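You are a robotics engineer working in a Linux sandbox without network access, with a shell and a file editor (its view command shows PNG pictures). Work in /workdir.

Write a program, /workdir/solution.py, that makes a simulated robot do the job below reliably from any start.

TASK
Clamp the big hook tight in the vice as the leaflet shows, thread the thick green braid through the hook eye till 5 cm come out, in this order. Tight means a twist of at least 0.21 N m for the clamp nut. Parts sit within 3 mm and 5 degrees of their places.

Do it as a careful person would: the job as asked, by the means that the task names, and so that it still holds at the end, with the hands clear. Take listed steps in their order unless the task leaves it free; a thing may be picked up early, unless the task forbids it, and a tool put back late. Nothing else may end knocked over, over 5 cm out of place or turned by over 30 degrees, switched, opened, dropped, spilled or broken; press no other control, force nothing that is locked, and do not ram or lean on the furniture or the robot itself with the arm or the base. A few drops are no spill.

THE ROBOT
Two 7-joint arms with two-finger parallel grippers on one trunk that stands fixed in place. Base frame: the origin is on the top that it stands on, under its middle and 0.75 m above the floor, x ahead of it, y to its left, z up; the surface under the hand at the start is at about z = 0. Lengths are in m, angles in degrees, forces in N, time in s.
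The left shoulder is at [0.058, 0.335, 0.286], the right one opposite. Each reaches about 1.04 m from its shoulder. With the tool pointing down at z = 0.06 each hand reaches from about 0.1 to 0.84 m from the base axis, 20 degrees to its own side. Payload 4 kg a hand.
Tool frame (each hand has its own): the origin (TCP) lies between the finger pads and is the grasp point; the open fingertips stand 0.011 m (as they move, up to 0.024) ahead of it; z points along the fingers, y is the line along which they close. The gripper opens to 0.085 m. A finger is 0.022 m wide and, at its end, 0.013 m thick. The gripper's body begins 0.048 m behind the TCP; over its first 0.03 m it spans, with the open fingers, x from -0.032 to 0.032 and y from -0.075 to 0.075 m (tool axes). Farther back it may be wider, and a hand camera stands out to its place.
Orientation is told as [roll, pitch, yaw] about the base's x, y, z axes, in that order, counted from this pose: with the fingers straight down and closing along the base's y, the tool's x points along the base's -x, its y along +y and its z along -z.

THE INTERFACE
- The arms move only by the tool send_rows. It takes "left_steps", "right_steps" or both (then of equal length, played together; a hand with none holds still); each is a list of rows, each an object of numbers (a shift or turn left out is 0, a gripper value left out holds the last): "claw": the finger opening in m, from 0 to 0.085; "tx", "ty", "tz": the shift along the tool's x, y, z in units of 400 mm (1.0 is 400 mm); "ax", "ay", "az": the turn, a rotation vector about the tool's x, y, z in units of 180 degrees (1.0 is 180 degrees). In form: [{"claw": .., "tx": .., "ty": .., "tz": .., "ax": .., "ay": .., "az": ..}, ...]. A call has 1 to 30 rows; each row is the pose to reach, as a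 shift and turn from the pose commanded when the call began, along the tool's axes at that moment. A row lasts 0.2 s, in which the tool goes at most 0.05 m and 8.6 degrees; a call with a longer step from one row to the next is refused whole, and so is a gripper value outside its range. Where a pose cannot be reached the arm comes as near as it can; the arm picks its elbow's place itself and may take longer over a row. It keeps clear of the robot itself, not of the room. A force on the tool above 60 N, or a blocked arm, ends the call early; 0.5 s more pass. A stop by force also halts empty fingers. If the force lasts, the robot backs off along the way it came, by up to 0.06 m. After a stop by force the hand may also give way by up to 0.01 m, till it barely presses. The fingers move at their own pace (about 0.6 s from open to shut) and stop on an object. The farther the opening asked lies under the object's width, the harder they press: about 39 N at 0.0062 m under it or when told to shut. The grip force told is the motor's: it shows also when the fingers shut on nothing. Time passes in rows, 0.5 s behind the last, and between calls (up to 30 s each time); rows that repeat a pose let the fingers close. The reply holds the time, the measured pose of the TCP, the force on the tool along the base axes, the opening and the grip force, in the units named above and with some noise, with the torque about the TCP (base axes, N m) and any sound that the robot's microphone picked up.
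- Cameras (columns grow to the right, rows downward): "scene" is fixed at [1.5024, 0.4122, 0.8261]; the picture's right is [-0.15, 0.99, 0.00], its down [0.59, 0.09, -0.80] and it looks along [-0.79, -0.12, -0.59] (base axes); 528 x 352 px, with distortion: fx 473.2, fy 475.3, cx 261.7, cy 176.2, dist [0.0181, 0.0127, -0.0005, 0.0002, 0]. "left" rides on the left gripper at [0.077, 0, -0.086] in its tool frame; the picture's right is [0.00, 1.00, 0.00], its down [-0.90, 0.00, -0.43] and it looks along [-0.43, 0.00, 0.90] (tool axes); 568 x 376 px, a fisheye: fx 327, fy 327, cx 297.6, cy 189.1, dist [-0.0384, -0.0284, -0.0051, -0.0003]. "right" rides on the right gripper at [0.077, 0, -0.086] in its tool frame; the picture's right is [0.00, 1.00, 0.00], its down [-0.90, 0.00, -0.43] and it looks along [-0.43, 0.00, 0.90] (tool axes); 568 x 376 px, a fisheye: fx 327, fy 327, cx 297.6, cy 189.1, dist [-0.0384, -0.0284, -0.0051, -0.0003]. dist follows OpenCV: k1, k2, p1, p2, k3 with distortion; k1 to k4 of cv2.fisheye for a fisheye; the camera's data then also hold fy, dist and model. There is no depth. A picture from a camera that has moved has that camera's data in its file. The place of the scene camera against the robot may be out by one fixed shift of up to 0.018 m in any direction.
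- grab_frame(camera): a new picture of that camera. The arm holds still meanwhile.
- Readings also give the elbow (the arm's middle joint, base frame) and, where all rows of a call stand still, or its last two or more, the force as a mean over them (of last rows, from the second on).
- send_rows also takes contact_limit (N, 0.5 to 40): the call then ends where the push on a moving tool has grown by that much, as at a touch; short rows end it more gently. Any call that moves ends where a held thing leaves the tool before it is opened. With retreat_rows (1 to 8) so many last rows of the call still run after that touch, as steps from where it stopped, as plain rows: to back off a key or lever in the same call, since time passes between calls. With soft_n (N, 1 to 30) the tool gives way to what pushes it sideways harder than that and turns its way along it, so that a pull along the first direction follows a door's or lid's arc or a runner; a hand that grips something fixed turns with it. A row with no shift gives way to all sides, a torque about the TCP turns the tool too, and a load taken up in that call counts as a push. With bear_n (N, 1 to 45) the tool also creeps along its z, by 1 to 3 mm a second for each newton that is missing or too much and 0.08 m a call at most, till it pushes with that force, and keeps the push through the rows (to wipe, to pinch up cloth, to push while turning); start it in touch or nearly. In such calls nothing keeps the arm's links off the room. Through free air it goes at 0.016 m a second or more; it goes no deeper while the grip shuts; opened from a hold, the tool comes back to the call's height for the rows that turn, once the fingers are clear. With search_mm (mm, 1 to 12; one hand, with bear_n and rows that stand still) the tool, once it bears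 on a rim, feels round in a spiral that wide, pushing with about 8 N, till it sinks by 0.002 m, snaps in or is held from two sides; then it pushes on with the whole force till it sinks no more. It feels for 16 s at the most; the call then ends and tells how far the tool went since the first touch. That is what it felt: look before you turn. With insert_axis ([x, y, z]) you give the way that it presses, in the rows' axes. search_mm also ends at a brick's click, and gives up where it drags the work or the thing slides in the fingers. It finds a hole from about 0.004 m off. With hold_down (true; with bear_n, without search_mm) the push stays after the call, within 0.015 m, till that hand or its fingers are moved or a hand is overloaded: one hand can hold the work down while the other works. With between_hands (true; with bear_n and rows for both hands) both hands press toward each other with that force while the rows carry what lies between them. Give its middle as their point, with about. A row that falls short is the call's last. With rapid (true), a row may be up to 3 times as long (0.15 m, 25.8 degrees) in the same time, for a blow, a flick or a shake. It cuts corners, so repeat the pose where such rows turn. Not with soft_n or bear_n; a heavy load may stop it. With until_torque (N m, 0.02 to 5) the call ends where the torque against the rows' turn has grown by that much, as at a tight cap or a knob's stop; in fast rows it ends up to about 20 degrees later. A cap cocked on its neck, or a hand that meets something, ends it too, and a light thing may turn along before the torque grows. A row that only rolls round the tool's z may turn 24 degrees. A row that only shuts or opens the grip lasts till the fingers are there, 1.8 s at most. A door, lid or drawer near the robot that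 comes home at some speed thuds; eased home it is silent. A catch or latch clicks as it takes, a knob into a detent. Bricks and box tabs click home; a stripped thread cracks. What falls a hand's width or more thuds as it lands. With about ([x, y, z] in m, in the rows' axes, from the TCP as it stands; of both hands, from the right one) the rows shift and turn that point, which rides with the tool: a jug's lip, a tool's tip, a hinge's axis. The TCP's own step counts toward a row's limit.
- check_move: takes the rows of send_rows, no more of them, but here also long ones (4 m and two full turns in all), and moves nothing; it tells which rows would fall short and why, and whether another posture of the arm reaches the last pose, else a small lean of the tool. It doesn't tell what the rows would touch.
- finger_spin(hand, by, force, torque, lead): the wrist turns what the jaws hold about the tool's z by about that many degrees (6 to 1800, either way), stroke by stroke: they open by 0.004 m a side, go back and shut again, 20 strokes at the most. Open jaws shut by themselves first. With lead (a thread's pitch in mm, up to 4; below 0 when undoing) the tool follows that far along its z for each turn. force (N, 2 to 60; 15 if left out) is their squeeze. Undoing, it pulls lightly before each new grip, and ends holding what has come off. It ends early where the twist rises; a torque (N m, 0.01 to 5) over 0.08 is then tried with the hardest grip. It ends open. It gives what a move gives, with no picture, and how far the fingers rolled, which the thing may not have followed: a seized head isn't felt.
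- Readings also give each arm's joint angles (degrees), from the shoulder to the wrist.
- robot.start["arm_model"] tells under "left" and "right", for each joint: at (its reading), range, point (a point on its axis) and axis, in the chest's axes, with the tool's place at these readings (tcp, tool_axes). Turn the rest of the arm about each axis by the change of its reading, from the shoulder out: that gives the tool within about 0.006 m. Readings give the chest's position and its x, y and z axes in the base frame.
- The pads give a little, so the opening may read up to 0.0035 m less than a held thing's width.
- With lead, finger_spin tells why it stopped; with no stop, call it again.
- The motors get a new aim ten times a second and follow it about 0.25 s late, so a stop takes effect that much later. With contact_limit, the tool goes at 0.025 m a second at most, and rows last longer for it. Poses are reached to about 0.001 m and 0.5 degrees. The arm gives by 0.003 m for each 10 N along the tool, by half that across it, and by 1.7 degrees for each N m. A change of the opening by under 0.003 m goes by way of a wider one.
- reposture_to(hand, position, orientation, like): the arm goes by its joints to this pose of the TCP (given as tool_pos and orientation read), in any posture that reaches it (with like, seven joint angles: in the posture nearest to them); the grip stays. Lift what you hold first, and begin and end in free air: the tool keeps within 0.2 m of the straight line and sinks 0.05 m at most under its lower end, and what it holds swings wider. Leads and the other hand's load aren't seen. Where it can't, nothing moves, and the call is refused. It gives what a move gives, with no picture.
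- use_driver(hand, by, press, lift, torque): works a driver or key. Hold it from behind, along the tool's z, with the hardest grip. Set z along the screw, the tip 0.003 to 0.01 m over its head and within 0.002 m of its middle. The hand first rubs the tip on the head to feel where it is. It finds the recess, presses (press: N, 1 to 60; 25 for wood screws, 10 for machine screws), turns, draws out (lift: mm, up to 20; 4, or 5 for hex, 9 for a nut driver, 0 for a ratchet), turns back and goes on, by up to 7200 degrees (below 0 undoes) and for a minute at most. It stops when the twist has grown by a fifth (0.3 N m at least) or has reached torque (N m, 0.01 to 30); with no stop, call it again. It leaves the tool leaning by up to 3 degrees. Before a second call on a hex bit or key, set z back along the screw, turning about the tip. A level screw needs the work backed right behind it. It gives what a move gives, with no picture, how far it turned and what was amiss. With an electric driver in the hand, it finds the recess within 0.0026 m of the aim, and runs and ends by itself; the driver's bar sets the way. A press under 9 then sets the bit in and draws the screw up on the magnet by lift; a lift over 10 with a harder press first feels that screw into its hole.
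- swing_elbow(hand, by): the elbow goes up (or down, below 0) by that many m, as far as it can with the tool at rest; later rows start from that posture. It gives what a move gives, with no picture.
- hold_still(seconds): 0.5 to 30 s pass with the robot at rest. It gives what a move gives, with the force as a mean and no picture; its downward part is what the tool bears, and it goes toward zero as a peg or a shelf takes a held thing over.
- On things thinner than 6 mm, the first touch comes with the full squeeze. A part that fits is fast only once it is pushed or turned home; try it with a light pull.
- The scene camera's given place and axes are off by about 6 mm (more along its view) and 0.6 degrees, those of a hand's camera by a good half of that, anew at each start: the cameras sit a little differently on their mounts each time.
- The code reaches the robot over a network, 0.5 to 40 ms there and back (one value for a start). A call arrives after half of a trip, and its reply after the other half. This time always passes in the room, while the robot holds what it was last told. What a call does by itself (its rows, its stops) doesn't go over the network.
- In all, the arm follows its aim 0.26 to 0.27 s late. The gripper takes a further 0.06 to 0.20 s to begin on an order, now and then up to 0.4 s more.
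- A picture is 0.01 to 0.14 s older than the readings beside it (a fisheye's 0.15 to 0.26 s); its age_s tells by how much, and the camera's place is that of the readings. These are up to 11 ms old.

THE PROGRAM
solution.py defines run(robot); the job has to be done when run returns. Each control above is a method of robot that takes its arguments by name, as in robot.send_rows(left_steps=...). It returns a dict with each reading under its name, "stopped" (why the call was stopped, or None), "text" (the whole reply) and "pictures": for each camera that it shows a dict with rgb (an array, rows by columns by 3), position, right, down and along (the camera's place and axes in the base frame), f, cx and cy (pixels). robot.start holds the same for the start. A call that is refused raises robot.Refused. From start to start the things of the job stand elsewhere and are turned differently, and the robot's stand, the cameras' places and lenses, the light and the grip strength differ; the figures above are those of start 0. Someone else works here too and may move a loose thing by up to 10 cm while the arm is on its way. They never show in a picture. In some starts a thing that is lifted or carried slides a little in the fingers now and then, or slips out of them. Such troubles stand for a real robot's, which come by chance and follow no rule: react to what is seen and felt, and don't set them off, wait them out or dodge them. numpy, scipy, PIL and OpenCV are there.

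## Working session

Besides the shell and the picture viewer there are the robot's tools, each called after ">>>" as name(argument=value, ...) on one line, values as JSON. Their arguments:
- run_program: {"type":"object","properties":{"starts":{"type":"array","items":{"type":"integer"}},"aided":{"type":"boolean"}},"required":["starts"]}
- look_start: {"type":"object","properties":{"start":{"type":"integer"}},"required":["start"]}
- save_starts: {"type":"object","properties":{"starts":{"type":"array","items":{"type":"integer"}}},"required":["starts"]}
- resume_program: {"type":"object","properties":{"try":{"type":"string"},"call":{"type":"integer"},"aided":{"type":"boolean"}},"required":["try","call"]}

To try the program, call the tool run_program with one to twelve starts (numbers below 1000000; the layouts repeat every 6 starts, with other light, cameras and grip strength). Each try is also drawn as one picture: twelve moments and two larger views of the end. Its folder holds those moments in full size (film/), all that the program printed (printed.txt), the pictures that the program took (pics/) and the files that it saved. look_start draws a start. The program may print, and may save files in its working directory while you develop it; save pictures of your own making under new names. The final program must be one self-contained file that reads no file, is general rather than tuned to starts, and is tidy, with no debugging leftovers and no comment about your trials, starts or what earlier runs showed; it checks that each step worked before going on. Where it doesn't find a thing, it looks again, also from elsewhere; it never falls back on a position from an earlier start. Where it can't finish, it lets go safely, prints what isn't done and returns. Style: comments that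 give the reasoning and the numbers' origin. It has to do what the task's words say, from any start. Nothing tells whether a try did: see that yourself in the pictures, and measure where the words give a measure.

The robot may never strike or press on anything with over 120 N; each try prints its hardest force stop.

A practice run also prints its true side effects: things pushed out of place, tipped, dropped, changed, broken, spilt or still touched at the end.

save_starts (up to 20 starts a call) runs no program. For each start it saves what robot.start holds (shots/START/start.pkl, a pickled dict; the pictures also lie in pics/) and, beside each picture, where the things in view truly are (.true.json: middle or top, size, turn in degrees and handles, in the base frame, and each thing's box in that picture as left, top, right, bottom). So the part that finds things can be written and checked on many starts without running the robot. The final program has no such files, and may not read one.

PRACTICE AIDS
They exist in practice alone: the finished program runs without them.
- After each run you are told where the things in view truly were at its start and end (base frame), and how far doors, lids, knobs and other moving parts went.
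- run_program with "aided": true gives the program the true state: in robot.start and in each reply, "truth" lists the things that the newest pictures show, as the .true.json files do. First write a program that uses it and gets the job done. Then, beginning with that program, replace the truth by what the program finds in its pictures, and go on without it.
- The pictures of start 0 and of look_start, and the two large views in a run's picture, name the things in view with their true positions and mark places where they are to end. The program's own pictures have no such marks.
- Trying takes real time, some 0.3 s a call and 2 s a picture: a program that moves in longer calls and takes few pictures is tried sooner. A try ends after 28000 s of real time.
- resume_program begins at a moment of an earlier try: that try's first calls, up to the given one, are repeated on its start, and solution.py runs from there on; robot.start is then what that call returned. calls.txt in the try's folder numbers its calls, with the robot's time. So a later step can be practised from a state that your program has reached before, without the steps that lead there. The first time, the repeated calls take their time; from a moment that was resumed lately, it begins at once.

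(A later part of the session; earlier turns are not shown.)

```bash
cd /workdir; sed -n 270,372p parts/f_job.py; cat parts/c_find.py
```

```text
                continue
            # The part may have slid in the fingers on the way, or on the try before.
            pose, share = part.fit_held(view, view.tool @ held)
            if share > 0.35:
                held = view.tool.inverse() @ pose
            high, over, goal = (bench.vice @ place @ held.inverse() for place in (
                above, part.seat.shifted((part.entry + 6 * MM) * Z), part.seat.shifted(-5 * MM * Z)))
            hand.move(high, over, step=0.01)
            hand.settle(over)
            for _ in range(3):
                free = hand.reading("contact_force")
                hand.move(goal, step=0.003, touch=4)
                if hand.pose.pos[2] < goal.pos[2] + 8 * MM:
                    return True
                # A chamfer pushes the part the way it has to go: follow, by the arm's give and more.
                aside = 0.6 * MM * unit((hand.reading("contact_force") - free) * [1, 1, 0])
                goal = goal.shifted(aside)
                hand.move(hand.pose.shifted(aside + 2 * MM * Z))
            hand.move(high, step=0.01)
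        return False

    def inspect(self, part):
        """The part's pose on the vice, or None if it is not there."""
        for views in self.bench.look_round(self.bench.vice([0.02, -0.01, 0.085]), 0.2):
            self.bench.follow_vice(views)
            pose, share = part.fit_seated(views, self.bench.vice @ part.seat)
            if share > 0.4:
                return pose
        return None

    def mount(self, part):
        """Bring a part to its seat, however often it has to be taken up; returns its pose there."""
        pose, attempt = None, 0
        for _ in range(2 * TRIES):
            try:
                held = self.pick(part, pose or self.search(part), attempt)
                pose, attempt = None, 1 if held else attempt + 1
                if not held:
                    continue
                awkward = (self.hand.pose @ held).slant > ASLANT or abs(held(part.grip)[0]) > 0.012
                if awkward or not self.put(part, held):
                    self.set_down(part, held)
                    continue
            except Slipped:
                print(f"The {part.name} slipped out of the fingers.")
            self.bench.let_go()
            pose = self.inspect(part)
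            if pose:
                off = (self.bench.vice @ part.seat).inverse() @ pose
                # The task allows 3 mm and 5 degrees.
                if np.linalg.norm(off.pos) < 2.7 * MM and max(abs(off.yaw), off.slant) < 4:
                    self.bench.head = np.vstack([self.bench.head, part.seat(part.body)])
                    return pose
        raise Trouble(f"the {part.name} is not in its place")

    def resists(self):
        """Turn the nut on in small steps with the hardest grip; tells whether it bears the full twist."""
        self.hand.grip(0)
        for _ in range(20):
            self.hand.rows([{"az": 1.5 / 180}])
            if self.hand.holds(NUT) and self.hand.reading("wrist_torque")[2] > TORQUE:
                return True
        return False

    def tighten(self):
        """Put the nut on and spin it down; it is tight when it lies on the disc and resists."""
        hand, nut = self.hand, self.mount(NUT)
        for _ in range(3):
            vice = self.bench.vice
            # The fingertips stay 5 mm above the nut's foot, and so above the disc.
            grasp = holding(NUT.reach * Z, vice((nut.pos[2] + 5 * MM) * Z), vice.rot @ facing(-45))
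            hand.travel(grasp.shifted(0.025 * Z), opening=NUT.opening)
            if not self.bench.lower_onto(grasp, NUT.opening, spare=3 * MM):
                raise Trouble("the fingers do not get round the nut")
            hand.settle(grasp)
            # The nut has 8 mm, or 6.4 turns, to go, and each stroke loses a little.
            for _ in range(4):
                if hand.call("finger_spin", hand=hand.side, by=1080, force=15, torque=TORQUE, lead=PITCH):
                    break
            hand.move(Pose(hand.pose.pos, grasp.rot))       # back to where the wrist has room
            firm = self.resists()
            self.bench.let_go()
            nut = self.inspect(NUT)
            if not nut:
                raise Trouble("the nut is no longer on the stud")
            if firm and nut.pos[2] < DISC.seat.pos[2] + DISC.height + 2 * MM:
                return
        raise Trouble("the nut does not come tight")


# ---------------------------------------------------------------- threading the braid

# The hands' axes at the eye, in the vice's frame; the braid goes through toward -y.  The left
# hand leans back, against the stub's droop, and tips away from the nut.  The right one comes from
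# the side with its camera below, and stands up near the table; it tips toward its shoulder, for reach.
FEEDING = turn(Y, 10) @ facing(-90, 20)
DRAWING = turn(Z, -10) @ turn(Y, -20) @ facing(-90, -60)
LAYING = turn(Z, -10) @ turn(Y, -10) @ facing(-90, -32)
OUTLET = np.array([11 * MM, 0, 14.5 * MM])      # where the braid leaves the left fingers
INLET = np.array([-6 * MM, 0, TIP])             # where it enters the right ones
GRIP_AT = 34 * MM       # this far from the tip, the fingers fit between the braid's two rests
DEPTH = 8 * MM          # of the braid between the pads; the rests leave 13 mm under it
DRAWN = 0.08            # with so much out, the tip reaches the vice's base and cannot run back
# ---------------------------------------------------------------- vice and parts

BOARD_TOP, REST_TOP = 9 * MM, 21 * MM       # the parts board, and the rests that stand on it
TIP = 24 * MM                               # how far the shut fingertips stand ahead of the TCP
ASLANT = 8                                  # on flat ground the hook's upright eye tips it by 5 degrees
CLEARLY = 0.06                              # two fits of one pose differ by less in their share


def blue_as_expected(view, vice):
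    """The share of the base that looks as it should: blue, but for where the head hides it."""
    corner = np.r_[BASE_HALF - 6 * MM, 0]
    top = grid(-corner, corner) + [BASE_MIDDLE, 0, BASE_TOP]
    sight = vice.inverse()(view.camera.pos) - top
    crossing = top + sight * (PLATE_TOP - 6 * MM - BASE_TOP) / sight[:, 2:]
    hidden = np.all((HEAD[0] < crossing) & (crossing < HEAD[1]), axis=1)
    return np.mean(hidden != (view.colour_at(BLUE, vice(top)) > 0.3))


def find_vice(view):
    """The vice's frame from a picture taken high above it, or None."""
    for middle, sides, angle in Plan(view, BASE_TOP, 0.3).blobs(BLUE, 0.35, 4000, 22000):
        # The head hides a part of the base, but the patch must still span its length and width.
        if np.abs(np.sort(sides)[::-1] - 2 * BASE_HALF).max() > 0.025:
            continue
        guess = holding(BASE_MIDDLE * X + BASE_TOP * Z, middle, turn(Z, angle + 90 * np.argmax(sides)))
        vice, share, _ = fit_shape([view], base_shape, guess, (20, 20, 0), (0, 0, 10))
        # The outline is alike both ways round, but the head stands on one end only.
        both = [vice, vice @ Pose(2 * BASE_MIDDLE * X, turn(Z, 180))]
        matches = [blue_as_expected(view, way) for way in both]
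        if share > 0.3 and max(matches) > max(0.8, min(matches) + 0.1):
            return both[np.argmax(matches)]
    return None


def on_wood(view, points):
    """Whether the ground at these points has the board's colour: blue -0.45, where the table has 0.07."""
    return view.colour_at(BLUE, points) < -0.2


def level_or_aslant(views, shape, middle, pose, share):
    """A fallen part may lie aslant on a rest or an edge.  That counts if it fits clearly better."""
    tipped, tipped_share, _ = fit_shape(views, about(middle, shape), pose @ Pose(middle), (4, 4, 10), (22, 22, 4))
    if tipped_share > share + CLEARLY and tipped.slant > ASLANT:
        return tipped @ Pose(-middle), tipped_share
    return pose, share


class Round:
    """Disc or nut.  Its frame has the origin in the middle of its foot and z up its bore."""

    grip = np.zeros(3)

    def __init__(self, name, radius, height, waist, bore, colour, reach, seat):
        """waist: where the wall's full radius begins.  reach: how far the fingertips stand
        ahead of the TCP at this width.  seat: the foot's height when it is set on the stud."""
        self.name, self.radius, self.height, self.waist = name, radius, height, waist
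        self.bore, self.colour, self.reach = bore, colour, reach
        self.width, self.opening = 2 * radius, 2 * radius + 0.022
        # Turned so, the fingers come down between the vice's fork and its heel stop.
        self.seat = Pose(seat * Z, turn(Z, -45))
        self.entry = STUD_TOP - seat
        self.body = np.vstack([circle(radius, z)[0] for z in (0, height)])

    def shape(self, eye):
        rim, outward = circle(self.radius, self.height - 0.3 * MM)
        wall_seen = np.sum((eye - rim) * outward, axis=1) > 0
        rim[wall_seen, 2] = self.waist
        return joined((rim, outward, self.colour), (*circle(self.bore, self.height, 16), DARK))

    def guesses(self, view):
        """Patches of its colour and size.  Glare bleaches the colour, so paler patches count as well."""
        plan, face = Plan(view, BOARD_TOP + self.height), np.pi * (self.radius / MM) ** 2
        places = []
        for level in (0.62, 0.5, 0.4):
            for middle, sides, _ in plan.blobs(self.colour, level, 0.6 * face, 2.2 * face):
                new = all(np.linalg.norm(middle - place) > self.radius / 2 for place in places)
                if new and 0.8 < sides.min() / self.width < 1.25:
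                    places.append(middle)
                    yield fit_shape([view], self.shape, Pose(middle - self.height * Z), (10, 10, 0))[0]

    def fit_lying(self, views, guess):
        pose, share, _ = fit_shape(views, self.shape, Pose(guess.pos), (6, 6, 10))
        return level_or_aslant(views, self.shape, self.height / 2 * Z, pose, share)

    def fit_held(self, view, guess):
        # The pads centre it; it can slide along them and tip about the line between them.
        return fit_shape([view], self.shape, guess, (8, 1.5, 8), (0, 12, 0))[:2]

    def fit_seated(self, views, guess):
        return fit_shape(views, self.shape, guess, (2, 2, 14))[:2]

    def grasps(self, pose, shoulder, attempt):
        """Where the fingertips go, and the headings that serve, best first.

        They stop just short of the ground.  With the camera outward, the hand can lean for reach.
        Each attempt comes from another side; a part that lies aslant is first tried by its level diameter.
        """
        outward = (pose.pos - shoulder) * [1, 1, 0]
        heading = bearing(outward) - 45 * attempt
        if pose.slant > ASLANT and attempt < 2:
            heading = bearing(pose.rot[:, 2] * np.sign(pose.rot[:, 2] @ outward))
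        turns = np.array(sorted(range(-150, 181, 30), key=abs))
        return [(pose(max(self.waist / 2, 1.5 * MM) * Z), heading + turns)]

    def in_fingers(self, pose):
        """Its pose in the tool's frame once the pads have centred it and set it square to them."""
        up = unit(pose.rot[:, 2] * [1, 0, 1])
        return Pose(pose.pos * [1, 0, 1], np.c_[np.cross(-Y, up), -Y, up])


def steel_map(plan):
    """Where a thin thing is greyer than the wood or paint round it, or lighter than the table."""
    flat = plan.layer(plan.view.rgb)
    here, around = (np.log(image * plan.view.gains + 8) for image in (flat, cv2.medianBlur(flat, 15)))
    tint_here, tint_around = here[..., 0] - here[..., 2], around[..., 0] - around[..., 2]
    greyer = (tint_around - tint_here) / 0.25 * np.clip(tint_around / 0.25, -1, 1)
    lighter = (here - around).min(axis=2) / 0.6 * (np.abs(tint_around) < 0.25) * (np.abs(tint_here) < 0.25)
    braid = cv2.dilate(plan.layer(braid_strength(plan.view)), np.ones((5, 5), np.uint8))
    return (np.clip(np.maximum(greyer, lighter), 0, 1) * plan.seen * (braid == 0)).astype(np.float32)


class Hook:
    """The hook, lying the same way up as in the vice."""

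    name, width, opening, reach = "big hook", 4 * MM, 0.016, TIP
    seat = Pose((PLATE_TOP + 2 * MM) * Z)
    entry = 12 * MM                         # the fork's prongs are the first thing it can meet
    grip = 62 * MM * X - BEND * Y           # the stretch of shank that stands free of rests and vice
    body = np.vstack([hook_line(0.07), ring_line()])

    def guesses(self, view):
        """Turn and slide a drawing of the hook over the steel map."""
        line = np.vstack([hook_line(EYE[0] + EYE_RING), np.arange(0.018, 0.028, 0.002)[:, None] * X + BEND * Y])
        middle = (line.max(axis=0) + line.min(axis=0)) / 2
        for z in (REST_TOP + 2 * MM, BOARD_TOP + 3 * MM, 3 * MM):
            plan = Plan(view, z, 0.22)
            steel = steel_map(plan)
            matches = []
            for yaw in range(0, 360, 4):
                drawing = np.zeros((135, 135), np.float32)
                for cell in np.rint((line - middle) @ turn(Z, yaw).T / MM + 67).astype(int):
                    drawing[cell[1], cell[0]] += 1 / len(line)
                drawing = cv2.GaussianBlur(drawing, (0, 0), 1.2) - cv2.GaussianBlur(drawing, (0, 0), 5)
                _, score, _, cell = cv2.minMaxLoc(cv2.filter2D(steel, -1, drawing))
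                matches.append((score, yaw, cell))
            score, yaw, cell = max(matches)
            if score > 0.25:                # the hook scores about 0.45, clutter seldom over 0.2
                yield holding(middle, plan.place(cell), turn(Z, yaw))

    def fit_lying(self, views, guess):
        # On wood it is the steel's bluer colour that tells its edges from those of rests and shadows.
        points, outward, _ = hook_shape(Z)
        colours = np.where(on_wood(views[1], guess(points + 5 * MM * outward)), BLUE, LIGHT)

        def shape(eye):
            return *hook_shape(eye)[:2], colours

        pose, share, _ = fit_shape(views, shape, guess, (6, 6, 8), (0, 5, 5))
        # On its rests it lies level and at a known height, which makes the fit finer.
        on_rests = Pose([*pose.pos[:2], REST_TOP + 2 * MM], turn(Z, pose.yaw))
        on_rests, rests_share, _ = fit_shape(views, shape, on_rests, (5, 5, 0), (0, 0, 3))
        if rests_share > share - CLEARLY:
            pose, share = on_rests, rests_share
        return level_or_aslant(views, shape, 0.03 * X, pose, share)

    def fit_held(self, view, guess):
        shape = about(self.grip, bend_shape)
        pose, share, _ = fit_shape([view], shape, guess @ Pose(self.grip), (8, 0.5, 4), (1, 12, 1))
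        return pose @ Pose(-self.grip), share

    def fit_seated(self, views, guess):
        return fit_shape(views, hook_shape, guess, (5, 5, 6), (3, 5, 5))[:2]

    def grasps(self, pose, shoulder, attempt):
        """The fingertips go 8 mm under the shank, and the camera over the bend.

        Where something keeps them from their place, they take hold nearer to the bend.
        """
        backs = np.roll(np.arange(0, 0.06, 0.006), -3 * max(attempt - 1, 0))
        return [(pose(self.grip - back * X) - 8 * MM * Z, [pose.yaw + 180]) for back in backs]

    def in_fingers(self, pose):
        """Its pose in the tool's frame once the pads have centred the shank and turned it along them."""
        return holding(self.grip, pose(self.grip) * [1, 0, 1], turn(Z, 180 - pose.yaw) @ pose.rot)


HOOK = Hook()
DISC = Round("clamp disc", 23.6 * MM, 12 * MM, 0.0, 5.2 * MM, YELLOW, reach=21.5 * MM, seat=PLATE_TOP + 4 * MM)
# The nut slides 6 mm onto the stud's plain tip before the thread begins.
NUT = Round("clamp nut", 15.9 * MM, 19 * MM, 6.4 * MM, 4.3 * MM, RED, reach=23.5 * MM, seat=STUD_TOP - 6 * MM)
```

```bash
cd /workdir; cat dev/hooks.py dev/base.py dev/drop.py dev/x9.py; ls runs | tail -5
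```

```text
# ======== development hooks (not part of the final program)
import pickle, traceback, sys, time
np.set_printoptions(precision=2, suppress=True, linewidth=220)
LOG = open('log.txt', 'w'); STATE = {'n': 0, 'truth': {}, 'bench': None, 'thr': None, 'calls': 0}
CLASSES = (Bench, Clamping, Threading)
def log(*a): print(*a, file=LOG); LOG.flush()
def caller():
    f = sys._getframe(2); names = []
    while f:
        if isinstance(f.f_locals.get('self'), CLASSES) and f.f_code.co_name != 'w': names.append(f.f_code.co_name)
        f = f.f_back
    names = [n for n in names if n not in ('look_round', 'hover', 'lower_onto', '<listcomp>')]
    return names[0] if names else '?'
def vf(p):
    j = STATE['bench']
    return (j.vice.inverse()(p) if j and j.vice else np.array(p)) * 1e3
_call = Hand.call
def wcall(self, control, **k):
    try: return _call(self, control, **k)
    finally:
        r = self.readings; STATE['calls'] += 1; s = r['stopped']
        if sys._getframe(1).f_code.co_name == 'nip': STATE.setdefault('nip', []).append('%.1f/%.1f' % (self.reading('width') * 1e3, self.reading('grasp_force')))
        elif sys._getframe(3).f_code.co_name == 'nip': pass
        elif control != 'hold_still' or caller() in ('tighten',):
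            extra = [l for l in r['text'].split('\n') if any(w in l for w in ('sound', 'heard', 'thud', 'crack', 'click', 'out of reach', 'short'))]
            log('  #%d' % STATE['calls'], caller(), self.side[0], control[:6], r['clock'], vf(self.pose.pos), self.reading('orientation'), 'F', self.reading('contact_force'), 'T', self.reading('wrist_torque'), 'w', self.reading('width'), self.reading('grasp_force'), 'q', self.reading('joint angles').round().astype(int).tolist(), (s or '').replace('stopped in ', '')[:75], ' '.join(extra)[:80])
Hand.call = wcall
_nip = Hand.nip
def wnip(self):
    STATE['nip'] = []; r = _nip(self); log('STEP nip', self.side, r, *STATE['nip']); return r
Hand.nip = wnip
def wlook(self):
    self.call("hold_still", seconds=0.6)
    rep = self.robot.grab_frame(camera=self.side); pic = dict(rep["pictures"][self.side]); STATE['calls'] += 1
    v = View(pic, self.pose, self.mount, self.gains); STATE['n'] += 1; v.name = '%02d%s_%s' % (STATE['n'], self.side[0], caller())
    pic.update(p=v.tool.pos, R=v.tool.rot, truth=rep.get('truth'), mount=(self.mount.pos, self.mount.rot), width=self.reading('width'))
    j = STATE['bench']; t = STATE['thr']; eye = t and t.eye; pic['vice'] = j.vice and (j.vice.pos, j.vice.rot); pic['eye'] = eye and (eye.pos, eye.rot)
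    pickle.dump(pic, open(v.name + '.pkl', 'wb')); v.truth = {t['name']: t for t in rep.get('truth') or []}; STATE['truth'] = v.truth
    b = v.truth.get('thick green braid')
    log(' pic', v.name, '#%d' % STATE['calls'], *([eye.inverse()(np.array(b['corners'][:-1])).__mul__(1e3).round().astype(int).tolist()] if b and eye and 'corners' in b else []))
    return v
Hand.look = wlook
def true_pose(part):
    t = STATE['truth'].get(part.name)
    if not t: return None
    return holding(np.array([0.0323, -0.0005, 0]) if part is HOOK else part.height / 2 * Z, np.array(t['centre']), turn(Z, t['yaw'])), t['tilt']
for cls in (Round, Hook):
    for name in ('fit_lying', 'fit_held', 'fit_seated'):
        def wrap(f, name):
            def w(self, views, guess):
                p, sh = f(self, views, guess); t = true_pose(self); d = guess.inverse() @ p
                log(' FIT', name, self.name, 'share %.2f' % sh, 'at', vf(p.pos), 'moved', d.pos * 1e3, 'tilt %.1f' % angle_between(p.rot[:, 2], Z), 'yaw %.1f' % p.yaw, *(('err', (p.pos - t[0].pos) * 1e3, 'true tilt', t[1]) if t else ()))
                return p, sh
            return w
        setattr(cls, name, wrap(getattr(cls, name), name))
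_fm = find_mount
def find_mount(views, told):
    m, n = _fm(views, told); log(' MOUNT', n, told.inverse()(m.pos) * 1e3); return m, n
def brief(r):
    if isinstance(r, Pose): return 'Pose%s yaw %.1f' % (r.pos * 1e3, r.yaw)
    if isinstance(r, np.ndarray) and r.ndim == 2:
        t = STATE['thr']; q = t.eye.inverse()(r) if t and t.eye and np.linalg.norm(r[0]) > 0.2 else r
        return 'line %s .. %s len %.1f' % (q[0] * 1e3, q[-1] * 1e3, length(r) * 1e3)
    if isinstance(r, (tuple, list)): return len(r)
    return str(r)[:60]
for cls in CLASSES:
    for name in [n for n in vars(cls) if n not in ('survey', 'look_round', 'way_in', 'grasp', 'hover', 'obstacles', 'grip_at', 'note_rests') and callable(getattr(cls, n))]:
        def wrap(f, name):
            def w(self, *a, **k):
                if isinstance(self, Bench): STATE['bench'] = self
                if isinstance(self, Threading): STATE['thr'] = self
                try: r = f(self, *a, **k)
                except Exception as e: log('STEP', name, 'RAISED', repr(e)[:150]); raise
                if name != '__init__': log('STEP', name, getattr(a[0], 'name', '') if a else '', '->', brief(r), '#%d' % STATE['calls'])
                if name in ('get_bearings', 'mount'): save_state()
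                return r
            return w
        setattr(cls, name, wrap(getattr(cls, name), name))
def save_state():
    j = STATE['bench']
    pickle.dump({'mounts': [(h.mount.pos, h.mount.rot) for h in (j.left, j.right)], 'vice': j.vice and (j.vice.pos, j.vice.rot), 'model': {h.side: h.model for h in (j.left, j.right)}, 'obstacles': j.leaflet is not None and j.obstacles}, open('state.pkl', 'wb'))
_run = run
def run(robot):
    try: _run(robot)
    except Exception: traceback.print_exc(limit=-3); traceback.print_exc(file=LOG)
    save_state()

import glob, os
def load_bench(robot):
    """Bench with the calibration of an earlier run on this start."""
    tag = os.path.basename(os.getcwd()).split('_', 1)[1].split('_')[0]
    for f in sorted(glob.glob('/workdir/runs/*_%s/state.pkl' % tag), reverse=True):
        if f[14:17] >= '015' and 'MOUNT' in open(f.replace('state.pkl', 'log.txt')).read() and (s := pickle.load(open(f, 'rb')))['obstacles'] is not None: break
    else: raise SystemError('no state for ' + os.getcwd())
    log('state from', f)
    robot.start.setdefault('arm_model', s['model'])
    if 'left' not in (robot.start.get('pictures') or {}) or 'right' not in robot.start['pictures']:
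        robot.start['pictures'] = {k: dict(right=X, down=Y, along=Z, position=Z, rgb=np.full((9, 9, 3), 100)) for k in ('left', 'right')}
    b = Bench(robot); b.left.mount, b.right.mount = (Pose(*m) for m in s['mounts']); b.vice = Pose(*s['vice']); b.leaflet = b.vice(grid([-0.3, 0, 0], [0.07, 0, 0.3], 0.01) @ turn(X, -35).T + 0.07 * Y)
    return b

# ---- drop injection: the left fingers open at a chosen moment of a carry
import os, random
START = int(os.getcwd().split('start')[-1].split('_')[0])
PLAN = {}
def inject(hand, goals, part, step):
    """Go so far along the way, open the fingers, and report a slip."""
    path = hand.plan(goals, step); k = max(1, int(part * (len(path) - 1)))
    _move(hand, *path[1:k + 1:2], path[k], step=step); w = float(hand.reading('width'))
    hand.grip(min(w + 0.012, WIDE)); hand.call('hold_still', seconds=1.0); hand.grip(0)
    print(' drop', vf(hand.pose.pos).round(), end=' '); log('STEP INJECT', vf(hand.pose.pos)); raise Slipped('injected')
_move = Hand.move
def dmove(self, *goals, **k):
    if self.side == 'left' and STATE['bench'] and STATE['bench'].taken_from and not k.get('touch'):
        c = caller(); f = sys._getframe(1)
        while f and not isinstance(f.f_locals.get('part'), (Round, Hook)): f = f.f_back
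        key = (f.f_locals['part'].name.split()[-1] if f else 'braid', c)
        if PLAN.get(key): inject(self, goals, PLAN[key].pop(0), k.get('step', 0.035))
    return _move(self, *goals, **k)
Hand.move = dmove
def _run(robot):
    """The disc is dropped on the last stretch over the vice."""
    b = load_bench(robot); c = Clamping(b); L = b.left; STATE['bench'] = b
    b.right.rise(0.07); b.right.move(RIGHT_REST); L.rise(0.06); L.move(b.vice @ Pose([0.3, 0.05, 0.3], facing(180)))
    _search = Clamping.search
    def search(self, part):
        try: return _search(self, part)
        finally:
            t = STATE['truth'].get(part.name); print('|', t and (vf(t['centre']).round().astype(int).tolist(), t['tilt']), end='')
    Clamping.search = search
    global inject
    def inject(hand, goals, part, step):
        path = hand.plan(goals, 0.004); x = np.array([vf(p.pos)[0] for p in path]); k = int(np.argmax(x < part))
        _move(hand, *path[6:k:6], path[k], step=step); w = float(hand.reading('width'))
        hand.grip(min(w + 0.012, WIDE)); hand.call('hold_still', seconds=1.0); hand.grip(0)
        print(' drop', vf(hand.pose.pos).round(), end=' '); log('STEP INJECT', vf(hand.pose.pos)); raise Slipped('injected')
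    PLAN[('disc', 'carry')] = [(100, 80, 62, 45, 28, 12)[START % 6]]
    for part in (HOOK, DISC):
        print(part.name, end=' ')
        try: c.mount(part); print(' MOUNTED')
        except Trouble as e:
            print(' FAILED', e)
            if b.taken_from: b.put_back()
    b.clear_hands()
049_start133
049_start134
049_start135
049_start136
049_start137
```

```bash
cd /workdir; cat parts/b_vision.py; for s in 132 133 134 135 136 137; do echo == $s; cat runs/049_start$s/printed.txt; done
```

```text
# ---------------------------------------------------------------- pictures

# Colours are differences of logarithms, which a change of brightness leaves alone.
# Typical values: nut red 0.9 (wood 0.2), brass yellow 0.9 (wood 0.3), vice blue 0.6
# (table 0.07).  DARK and LIGHT go by red alone, in which the vice's blue is dark too.
RED, YELLOW, BLUE, DARK, LIGHT = range(5)


def grey_balance(rgb):
    """Gains that take a camera's colour cast out, from a wide view: most of the room is grey."""
    pixels = cv2.blur(np.asarray(rgb, np.float32), (5, 5)).reshape(-1, 3)
    logs = np.log(pixels + 1)
    tints = logs - logs.mean(axis=1, keepdims=True)
    # Dark pixels are mostly grain, and burnt-out ones have lost their tint.
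    usable = (pixels.min(axis=1) > 25) & (pixels.max(axis=1) < 240)
    cast = np.zeros(3)
    for width in (0.2, 0.1, 0.1):
        weights = usable * np.exp(-np.sum((tints - cast) ** 2, axis=1) / width ** 2)
        cast = weights @ tints / max(weights.sum(), 1)
    return np.exp(-cast).astype(np.float32)


class View:
    """A fisheye picture and the way between its pixels and the base frame."""

    def __init__(self, picture, tool, mount, gains):
        """mount is the camera's pose in the tool's frame, and gains its grey balance."""
        self.rgb, self.gains = np.asarray(picture["rgb"], np.uint8), gains
        self.tool, self.camera = tool, tool @ mount
        self.focal = np.array([picture["f"], picture["fy"]])
        self.centre = np.array([picture["cx"], picture["cy"]])
        self.lens = np.r_[np.asarray(picture["dist"])[3::-1], 1.0]
        self.smooth = cv2.GaussianBlur(self.rgb * gains, (0, 0), 0.6)
        self.light = 2 * cv2.GaussianBlur(self.smooth.mean(axis=2), (0, 0), 8) + 30
        # 8 grey levels are added so that the grain of dark pixels does not pass for colour.
        r, g, b = np.moveaxis(np.log(self.smooth + 8), -1, 0)
        self.colours = np.dstack([r - g, g - b, b - r, -r, r])

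    def project(self, points):
        """Pixels of base-frame points; far outside the picture for those beyond the lens."""
        local = (np.asarray(points) - self.camera.pos) @ self.camera.rot
        off_axis = np.arctan2(np.linalg.norm(local[..., :2], axis=-1), local[..., 2])
        radius = np.where(off_axis < 1.2, off_axis * np.polyval(self.lens, off_axis ** 2), 9.0)
        return unit(local[..., :2]) * radius[..., None] * self.focal + self.centre

    def own_rays(self, pixels):
        flat = (np.asarray(pixels, float) - self.centre) / self.focal
        radius = np.linalg.norm(flat, axis=-1, keepdims=True)
        off_axis = radius
        for _ in range(12):
            off_axis = radius / np.polyval(self.lens, np.minimum(off_axis, 1.2) ** 2)
        return np.concatenate([unit(flat) * np.sin(off_axis), np.cos(off_axis)], axis=-1)

    def rays(self, pixels):
        return self.own_rays(pixels) @ self.camera.rot.T

    def at_height(self, pixels, z):
        rays = self.rays(pixels)
        return self.camera.pos + rays * (z - self.camera.pos[2]) / rays[..., 2:]

    def sees(self, pixels):
        return np.all((pixels > 2) & (pixels < np.array(self.rgb.shape[1::-1]) - 3), axis=-1)

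    @staticmethod
    def sample(image, pixels):
        """Values of an image (of up to four layers) at a grid of pixels."""
        grid = np.atleast_3d(pixels).astype(np.float32) if pixels.ndim == 3 else pixels[None].astype(np.float32)
        values = cv2.remap(image, grid, None, cv2.INTER_LINEAR, borderMode=cv2.BORDER_REPLICATE)
        return values if pixels.ndim == 3 else values[0]

    def colour_at(self, colour, points):
        return self.sample(self.colours[..., colour], self.project(points))


class Plan:
    """A picture redrawn as a map of the plane at height z, one pixel to the mm."""

    def __init__(self, view, z, half=0.25):
        middle = view.at_height(view.centre, z)
        self.corner = middle - half * (X + Y)
        steps = np.arange(int(2 * half / MM))
        self.view = view
        self.pixels = view.project(self.place(np.dstack(np.meshgrid(steps, steps))))
        self.seen = view.sees(self.pixels)

    def place(self, cells):
        cells = np.asarray(cells, float)
        return self.corner + MM * (cells[..., :1] * X + cells[..., 1:] * Y)

    def layer(self, image):
        return self.view.sample(image, self.pixels)

    def blobs(self, colour, level, least, most):
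        """Bounding rectangles (middle, sides, angle) of the patches of a colour, by area in mm^2."""
        mask = (self.layer(self.view.colours[..., colour]) > level) & self.seen
        mask = cv2.morphologyEx(mask.astype(np.uint8), cv2.MORPH_OPEN, np.ones((3, 3), np.uint8))
        outlines, _ = cv2.findContours(mask, cv2.RETR_EXTERNAL, cv2.CHAIN_APPROX_SIMPLE)
        boxes = [cv2.minAreaRect(o) for o in outlines if least < cv2.contourArea(o) < most]
        return [(self.place(middle), np.array(sides) * MM, angle) for middle, sides, angle in boxes]


# ---------------------------------------------------------------- camera mounts

def told_camera(picture):
    axes = np.array([picture["right"], picture["down"], picture["along"]]).T
    return Pose(picture["position"], Rotation.from_matrix(axes).as_matrix())


def find_mount(views, told):
    """How a camera really sits on its hand, starting from the told mount.

    The two rays to a feature seen in two pictures must meet.  Returns the mount under which
    they meet best, and how many features then agree within a pixel.
    """
    sift = cv2.SIFT_create(contrastThreshold=0.02, enable_precise_upscale=True)
    found = [sift.detectAndCompute(cv2.cvtColor(v.rgb, cv2.COLOR_RGB2GRAY), None) for v in views]
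    rays = [v.own_rays([k.pt for k in keys]) if keys else None for v, (keys, _) in zip(views, found)]
    pairs = []
    for i, (keys, looks) in enumerate(found):
        for j in range(i):
            if len(keys) < 2 or len(found[j][0]) < 2:
                continue
            for best, second in cv2.BFMatcher().knnMatch(looks, found[j][1], k=2):
                # Large features shift with the point of view, so only small ones count.
                if best.distance < 0.75 * second.distance and keys[best.queryIdx].size < 8:
                    pairs.append((i, j, rays[i][best.queryIdx], rays[j][best.trainIdx]))
    if len(pairs) < 50:
        return told, 0
    first, second, own_a, own_b = (np.array(column) for column in zip(*pairs))

    def misses(error):
        """For each pair the gap between the rays in pixels, and whether it is worth using."""
        cameras = [v.tool @ told.nudged(error) for v in views]
        places, axes = np.array([c.pos for c in cameras]), np.array([c.rot for c in cameras])
        a, b = np.einsum("nij,nj->ni", axes[first], own_a), np.einsum("nij,nj->ni", axes[second], own_b)
        base, across = places[second] - places[first], np.cross(a, b)
        sine = np.maximum(np.linalg.norm(across, axis=1), 1e-6)
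        ranges = np.array([np.sum(np.cross(base, ray) * across, 1) for ray in (b, a)]) / sine ** 2
        gap = np.sum(base * across, 1) / sine / np.maximum(np.hypot(*ranges), 1e-6) * views[0].focal[0]
        # Nearer than 0.14 m are only the robot's own fingers; beyond 0.8 m is the room.
        return gap, (ranges.min(0) > 0.14) & (ranges.max(0) < 0.8) & (sine > 0.1)

    usual = np.r_[[4 * MM] * 3, [np.radians(0.35)] * 3]      # the mounts' stated error
    error = np.zeros(6)
    for gate, grain in ((14, 2.0), (3, 0.5), (1, 0.3)):
        gap, usable = misses(error)
        use = usable & (np.abs(gap) < gate)
        error = least_squares(lambda e: np.r_[misses(e)[0][use], 0.3 * e / usual], error,
                              loss="cauchy", f_scale=grain, x_scale=usual).x
    return told.nudged(error), int(use.sum())


# ---------------------------------------------------------------- shapes

# Each shape is a function of the camera's place in the part's own frame.  It returns points
# of the part's outline, the outward direction there, and the colour that falls off outward.
# All sizes were measured on the parts.

def circle(radius, z, count=48):
    angles = np.linspace(0, 2 * np.pi, count, endpoint=False)
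    outward = np.c_[np.cos(angles), np.sin(angles), np.zeros(count)]
    return outward * radius + z * Z, outward


def joined(*pieces):
    return (np.vstack([p[0] for p in pieces]), np.vstack([p[1] for p in pieces]),
            np.concatenate([np.full(len(p[0]), p[2]) for p in pieces]))


def wire_outline(line, radius, eye):
    """Steel is lighter than the table and the vice."""
    tangent = unit(np.gradient(line, axis=0))
    side = unit(np.cross(tangent, line - eye))
    return np.vstack([line + radius * side, line - radius * side]), np.vstack([side, -side]), LIGHT


# The vice's frame: origin on the table under the stud, x along the hook's shank toward its eye.
BASE_MIDDLE, BASE_HALF, BASE_TOP = 35.3 * MM, np.array([75 * MM, 47.5 * MM]), 12 * MM
PLATE_TOP, STUD_TOP = 76 * MM, 106 * MM
HEAD = np.array([[-35 * MM, -30 * MM, BASE_TOP], [44 * MM, 30 * MM, PLATE_TOP]])      # a box round the grey head


def base_shape(eye):
    pieces = []
    for outward, along in ((X, Y), (-X, Y), (Y, X), (-Y, X)):
        reach, length = BASE_HALF @ np.abs(outward[:2]), BASE_HALF @ along[:2] - 5 * MM
        edge = BASE_MIDDLE * X + reach * outward + np.linspace(-length, length, int(length / 0.002))[:, None] * along
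        wall_seen = (eye - edge[0]) @ outward > 0
        pieces.append((edge + (0 if wall_seen else BASE_TOP) * Z, np.tile(outward, (len(edge), 1)), BLUE))
    return joined(*pieces)


# The hook's frame: origin in the middle of the bend, x along the shank, z up when it lies as
# the leaflet shows.  The eye stands upright, so its axis is y.
BEND, WIRE = 19.2 * MM, 1.8 * MM
EYE = np.array([77.5 * MM, -BEND, 0])
EYE_RING, EYE_WIRE = 6.65 * MM, 1.65 * MM


def hook_line(shank_end):
    """The wire's middle line from the barb round the bend to a place on the shank."""
    arc = np.radians(np.arange(90, 270, 6))
    point, shank = np.arange(0.016, 0.001, -0.002), np.arange(0, shank_end, 0.002)
    return np.vstack([point[:, None] * X + BEND * Y, BEND * np.c_[np.cos(arc), np.sin(arc), 0 * arc],
                      shank[:, None] * X - BEND * Y])


def ring_line():
    arc = np.radians(np.arange(-150, 151, 12))
    return EYE + EYE_RING * np.c_[np.cos(arc), 0 * arc, np.sin(arc)]


def hook_shape(eye):
    return joined(wire_outline(hook_line(0.068), WIRE, eye), wire_outline(ring_line(), EYE_WIRE, eye))


def bend_shape(eye):
    """The part of the hook that the fingers do not hide."""
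    return joined(wire_outline(hook_line(0.046), WIRE, eye))


def eye_shape(eye):
    """The part of the hook that stands out of the vice."""
    shank = np.arange(0.044, 0.068, 0.002)[:, None] * X - BEND * Y
    return joined(wire_outline(shank, WIRE, eye), wire_outline(ring_line(), EYE_WIRE, eye))


def about(point, shape):
    """The same shape with its origin moved to this point, so that a fit turns it there."""
    def moved(eye):
        points, outward, colours = shape(eye + point)
        return points - point, outward, colours
    return moved


# ---------------------------------------------------------------- fitting a shape

def edge_profiles(view, shape, pose, offsets):
    """How strong an edge is at each offset (pixels) across each point of the outline.

    Also returns how far each point moves outward, in pixels, for each of the pose's six
    freedoms and for a shift of the camera along its view.
    """
    points, outward, colours = shape(pose.inverse()(view.camera.pos))
    pixels = view.project(pose(points))
    normal = unit(view.project(pose(points + 0.1 * MM * outward)) - pixels)
    small = 1e-5
    moved = [pose.nudged(small * step)(points) for step in np.eye(6)]
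    moved.append(pose(points) - small * view.camera.rot[:, 2])
    slopes = np.array([np.sum((view.project(m) - pixels) * normal, axis=1) / small for m in moved]).T

    def drop(image, span):
        inner, outer = (pixels[:, None] + (offsets[None, :, None] + d) * normal[:, None] for d in (-span, span))
        return view.sample(image, inner) - view.sample(image, outer)

    # The plain values tell where an edge is; the colours, which smear it, only whose it is.
    strength = np.linalg.norm(drop(view.smooth, 1), axis=-1) / view.sample(view.light, pixels)[:, None]
    for colour in set(colours):
        rows = colours == colour
        strength[rows] *= np.clip(drop(view.colours[..., colour], 2.5)[rows] / 0.2, 0, 1)
    seen = view.sees(pixels)
    return strength[seen], slopes[seen], len(points)


def fit_shape(views, shape, guess, shift, tilt=(0, 0, 0), depth=0.0):
    """Move a shape onto the edges in the pictures.

    shift (mm), tilt (degrees) and depth (mm, of the cameras along their view) tell how far
    the guess may be off.  Returns the pose, the share of its outline that lies on edges, and
    the depth correction.  Many trial poses are scored first, so that clutter cannot capture
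    the fit; least squares on the nearest edges then finishes it.
    """
    spread = np.r_[np.broadcast_to(shift, 3) * MM, np.radians(tilt), depth * MM]
    offsets = np.arange(-40, 40.01, 0.5)
    random = np.random.default_rng(0)
    told = [v.camera for v in views]
    total, share = np.zeros(7), 0.0
    for width in (1.0, 0.4, 0.15, 0, 0, 0):
        pose = guess.nudged(spread * total)
        for view, camera in zip(views, told):
            view.camera = camera.shifted(camera.rot[:, 2] * spread[6] * total[6])
        parts = [edge_profiles(v, shape, pose, offsets) for v in views]
        strength, slopes = np.vstack([p[0] for p in parts]), np.vstack([p[1] for p in parts]) * spread
        if len(strength) < 10:
            break
        rows = np.arange(len(strength))
        if width:
            # An edge counts fully from a step of 0.25; wide searches see it blurred.
            votes = cv2.GaussianBlur(np.tanh(strength / 0.25), (0, 0), sigmaX=0.1 + 3 * width, sigmaY=0.01)
            steps = np.vstack([np.zeros(7), random.uniform(-width, width, (4000, 7)) * (spread > 0)])
            cells = np.clip(np.rint((steps @ slopes.T - offsets[0]) / 0.5), 0, len(offsets) - 1).astype(int)
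            score = votes[rows, cells].mean(axis=1) - 0.01 * np.sum((total + steps) ** 2, axis=1)
            total = total + steps[np.argmax(score)]
        else:
            near = np.abs(offsets) <= 2
            local = strength[:, near]
            peak = local.argmax(axis=1)
            on_edge = (peak > 0) & (peak < local.shape[1] - 1) & (local.max(axis=1) > 0.07)
            left, top, right = (local[rows, np.clip(peak + d, 0, local.shape[1] - 1)] for d in (-1, 0, 1))
            miss = offsets[near][peak] + 0.25 * (right - left) / np.maximum(2 * top - left - right, 1e-6)
            weight = on_edge * np.tanh(top / 0.25) / (1 + (miss / 0.8) ** 2)
            total = total + np.linalg.solve((slopes.T * weight) @ slopes + np.eye(7),
                                            (slopes.T * weight) @ miss - total)
            share = float(np.sum(on_edge & (np.abs(miss) < 1.2))) / sum(p[2] for p in parts)
    for view, camera in zip(views, told):
        view.camera = camera
    return guess.nudged(spread * total), share, spread[6] * total[6]


== 132
big hook | ([223, -42, 23], 0) MOUNTED
clamp disc | ([338, -52, 15], 0) drop [ 99.   1. 142.] The clamp disc slipped out of the fingers.
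| ([99, 1, 20], 0) MOUNTED
== 133
big hook | ([238, -45, 23], 0) MOUNTED
clamp disc | ([352, -46, 15], 0)The clamp disc slipped out of the fingers.
| ([352, -46, 15], 0) MOUNTED
== 134
big hook | ([236, -52, 23], 0) MOUNTED
clamp disc | ([350, -52, 15], 0) drop [ 60.   0. 143.] The clamp disc slipped out of the fingers.
| ([81, 7, 20], 180) FAILED the clamp disc is not to be found
== 135
big hook | ([205, -62, 23], 0) MOUNTED
clamp disc | ([321, -65, 15], 0) drop [ 44.  -0. 143.] The clamp disc slipped out of the fingers.
| ([100, 17, 20], 180) MOUNTED
== 136
big hook | ([215, -49, 23], 0) MOUNTED
clamp disc | ([330, -58, 15], 0) drop [ 28.  -0. 144.] The clamp disc slipped out of the fingers.
| ([36, 16, 83], 13) FAILED the hand cannot get at the clamp disc
== 137
big hook | ([226, -67, 23], 0) MOUNTED
clamp disc | ([342, -69, 15], 0) drop [ 12.   3. 145.] The clamp disc slipped out of the fingers.
| ([18, 2, 98], 51) FAILED the hand cannot get at the clamp disc
```

```bash
cd /workdir; cat parts/d_braid.py; cat dev/t66.py; cat dev/off.py
```

```text
# ---------------------------------------------------------------- the braid

GLINT = 8       # pixels; a glint leaves a gap this long in the green


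def braid_strength(view):
    """How much greener each pixel is than its surroundings; 0 where it is not braid.

    Close up the braid stands out by about 0.3 on wood, table and vice alike, and from 0.3 m
    by 0.1.  The median over 21 pixels removes green things that are wider than it ever looks.
    """
    r, g, b = np.moveaxis(np.log(view.smooth + 8), -1, 0)
    green = np.clip((g - (r + b) / 2) * 160 + 100, 92, 255)      # red counts as no less green than grey
    strength = (green - cv2.medianBlur(np.rint(green).astype(np.uint8), 21)) / 160
    # Brass is green by this measure too, but redder; so is the vice's wall, but bluer.
    strength[(g - r < -0.12) | (g - b < -0.2)] = 0
    count, labels = cv2.connectedComponents((strength > 0.045).astype(np.uint8))
    # Wood in glare turns yellow, but never greener than red, as most of the braid is.
    sure = np.bincount(labels[(strength > 0.08) & (g - r > -0.01)], minlength=count) >= 20
    nearby = cv2.dilate(strength, np.ones((7, 7), np.uint8))
    return strength * sure[labels] * (strength > 0.3 * nearby)


def braid_ends(view):
    """Each end of green line in a picture, as pixels along its middle from the tip inward.

    At an end, the green pixels nearby all lie to one side.  Where the braid only passes out
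    of sight it seems to end as well; a second picture tells the two apart.
    """
    strength = braid_strength(view)
    cells = np.argwhere(strength > 0)[:, ::-1].astype(float)
    if len(cells) < 12:
        return []
    weights, tree = strength[strength > 0], KDTree(cells)
    neighbours = tree.sparse_distance_matrix(tree, GLINT, output_type="coo_matrix").tocsr()
    lopsided = np.array([np.linalg.norm(cells[near].mean(axis=0) - cell)
                         for cell, near in zip(cells, tree.query_ball_point(cells, 14))])
    lines = []
    while lopsided.max() > 5:
        start = np.argmax(lopsided)
        way = dijkstra(neighbours, indices=start, limit=204)
        lopsided[way < 14] = 0
        line, reached = [], 4
        for low in range(4, 200, 2):
            band = np.nonzero((way >= low) & (way < low + 4))[0]
            # Where another stretch of braid crosses, the line keeps straight on; it is 10 pixels wide at the most.
            aside = np.zeros(len(band))
            if len(line) >= 4:
                ahead = line[-1] + (low - reached) * unit(line[-1] - line[-8:][0])
                aside = np.linalg.norm(cells[band] - ahead, axis=1)
            if np.any(aside < 7):
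                line.append(np.average(cells[band], axis=0, weights=weights[band] * np.exp(-(aside / 4) ** 2)))
                reached = low
            elif low - reached > GLINT:
                break
        if len(line) < 6:
            continue
        # The tip is where the green has faded to half, along the line's last stretch.
        onward = line[0] + np.arange(0, 12, 0.25)[:, None] * unit(line[0] - line[4])
        fade = view.sample(strength, onward)
        tip = onward[np.nonzero(fade >= 0.5 * fade[0])[0][-1]]
        if view.sees(tip):
            lines.append(np.vstack([tip, line]))
    return lines


def meeting(view_a, pixels_a, view_b, pixels_b):
    """Where the rays of two pictures pass nearest to each other, and the gap between them."""
    a, b = view_a.rays(pixels_a), view_b.rays(pixels_b)
    base, across = view_b.camera.pos - view_a.camera.pos, np.cross(a, b)
    reach_a, reach_b = (np.sum(np.cross(base, ray) * across, -1, keepdims=True)
                        / np.maximum(np.sum(across ** 2, -1, keepdims=True), 1e-9) for ray in (b, a))
    on_a, on_b = view_a.camera.pos + reach_a * a, view_b.camera.pos + reach_b * b
    return (on_a + on_b) / 2, np.linalg.norm(on_a - on_b, axis=-1)


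def along(line, distances):
    """The points of a line at these distances from its beginning."""
    travelled = np.r_[0, np.cumsum(np.linalg.norm(np.diff(line, axis=0), axis=1))]
    return np.stack([np.interp(distances, travelled, column) for column in line.T], axis=-1)


def length(line):
    return float(np.linalg.norm(np.diff(line, axis=0), axis=1).sum())


def ends_in_space(first, second):
    """The ends of the braid that both pictures show, as lines in the base frame, tip first.

    From the tip on, each pixel of the first line is paired with the pixel of the second whose
    ray meets its own nearest to the point before.  Lines that are not the same soon part.
    """
    ends, others = [], [along(line, np.arange(0, length(line), 0.5)) for line in braid_ends(second)]
    for line in braid_ends(first):
        for other in others:
            tip, gap = meeting(first, line[0], second, other[0])
            if gap > 2.5 * MM or np.linalg.norm(first.project(tip) - line[0]) > 5:
                continue
            end = [tip]
            for pixel in along(line, np.arange(2, length(line), 2)):
                points, gaps = meeting(first, pixel, second, other)
                steps = np.linalg.norm(points - end[-1], axis=1)
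                best = np.argmin(gaps + 0.15 * steps)
                if gaps[best] > 1.5 * MM or steps[best] > 8 * MM:
                    break
                end.append(points[best])
            if len(end) >= 7:
                ends.append(savgol_filter(end, 7, 1, axis=0))
    return ends


def line_through(views, eye):
    """The braid from the eye outward (toward -y), in the eye's frame; empty if the eye is.

    It is followed through the places that are green in all three pictures: two may agree by
    chance.  The first picture shows the eye edge-on, the others show what is inside it.
    """
    charts = [braid_strength(view) for view in views]

    def green(points):
        values = [view.sample(chart, view.project(eye(points))) for view, chart in zip(views, charts)]
        return np.maximum(np.array(values) - 0.05, 0)       # less than that is the blur beside it

    if not green(grid([-3 * MM, -MM, -5 * MM], [3 * MM, MM, 0], 0.5 * MM))[1:].all(axis=0).any():
        return np.zeros((0, 3))
    line, steps = [np.zeros(3)], grid([-8 * MM] * 3, [8 * MM] * 3, MM)
    for distance in np.arange(4 * MM, 0.1, 2 * MM):
        near = line[-1] + steps
        onward = (np.abs(np.linalg.norm(near, axis=1) - distance) < MM) & (near[:, 1] < -2 * MM)
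        weights = green(near).min(axis=0) * onward
        if weights.any():
            line.append(np.average(near, axis=0, weights=weights))
    return np.array(line)


exec(open('/workdir/dev/off.py').read())
ims=[]
for k in (136,137,134,135):
    I=VS('049_start%d'%k,'inspect')[3:6]
    ims+=[marks(v,v.vice(np.array([[-0.03,-0.03,0.1],[0.12,0.05,0.0],[0.12,-0.06,0],[-0.03,0.03,0.1]])),pad=30,size=400) for v in I[::2]]
sheet(ims,4)
import sys,pickle,time,glob,os
exec(''.join(open(f'/workdir/parts/{n}.py').read() for n in('a_head','b_vision','c_find','d_braid','e_hand','f_job')))
np.set_printoptions(precision=2,suppress=True,linewidth=200)
import functools
@functools.cache
def GAINS(run,side):
    f=f'/workdir/runs/{run}/pics/000_{side}.png'
    return grey_balance(cv2.imread(f)[:,:,::-1]) if os.path.exists(f) else np.ones(3,np.float32)
def V(run,n,mount=None):
    f=glob.glob(f'/workdir/runs/{run}/{n}*.pkl')[0]; p=pickle.load(open(f,'rb')); tool=Pose(p['p'],p['R'])
    mount=mount or (Pose(*p['mount']) if 'mount' in p else tool.inverse()@told_camera(p)); v=View(p,tool,mount,GAINS(run,'left' if os.path.basename(f).split('_')[0][-1]=='l' else 'right')); v.mount=mount; v.truth=p['truth']; v.name=run[4:]+' '+os.path.basename(f)[:-4]
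    v.vice=p.get('vice') and Pose(*p['vice']); v.eye=p.get('eye') and Pose(*p['eye']); return v
def VS(run,key): return [V(run,os.path.basename(f)[:-4]) for f in sorted(glob.glob(f'/workdir/runs/{run}/*{key}*.pkl'),key=lambda f:int(os.path.basename(f).split('_')[0][:-1]))]
def TR(v,name):
    for t in v.truth or []:
        if t['name']==name: return t
def overlay(v,shape,pose,sc=3,pad=25,size=None):
    P,N,C=shape(pose.inverse()(v.camera.pos)); return marks(v,pose(P),sc,pad,size)
def marks(v,P,sc=3,pad=25,size=None):
    px=v.project(P); px=px[v.sees(px)]
    if not len(px): return np.zeros((10,10,3),np.uint8)
    a=np.maximum(px.min(0)-pad,0).astype(int); b=(px.max(0)+pad).astype(int)
    im=v.rgb[a[1]:b[1],a[0]:b[0],::-1]
    if size: sc=size/max(im.shape[:2])
    im=cv2.resize(np.ascontiguousarray(im),None,fx=sc,fy=sc,interpolation=cv2.INTER_CUBIC)
    for q in (px-a+0.5)*sc-0.5: cv2.circle(im,tuple(np.rint(q).astype(int).tolist()),1,(255,0,255),-1)
    cv2.putText(im,getattr(v,'name',''),(2,12),0,0.45,(0,255,255),1)
    return im
def plain(v,sc=1):
    im=cv2.resize(v.rgb[:,:,::-1].copy(),None,fx=sc,fy=sc,interpolation=cv2.INTER_AREA); cv2.putText(im,v.name,(2,12),0,0.45,(0,255,255),1); return im
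def draw(v,lines=None):
    im=plain(v); im[braid_strength(v)>0]=(0,255,255)
    for l in (braid_ends(v) if lines is None else lines):
        cv2.polylines(im,[np.rint(l).astype(np.int32)],False,(0,0,255),1); cv2.circle(im,tuple(np.rint(l[0]).astype(int).tolist()),5,(255,0,255),1)
    return im
def sheet(ims,cols,out='/workdir/v/a.png'):
    h=max(i.shape[0] for i in ims); w=max(i.shape[1] for i in ims)
    ims=[cv2.copyMakeBorder(i,0,h-i.shape[0],0,w-i.shape[1],0) for i in ims]
    while len(ims)%cols: ims.append(np.zeros_like(ims[0]))
    cv2.imwrite(out,np.vstack([np.hstack(ims[i:i+cols]) for i in range(0,len(ims),cols)]))
```

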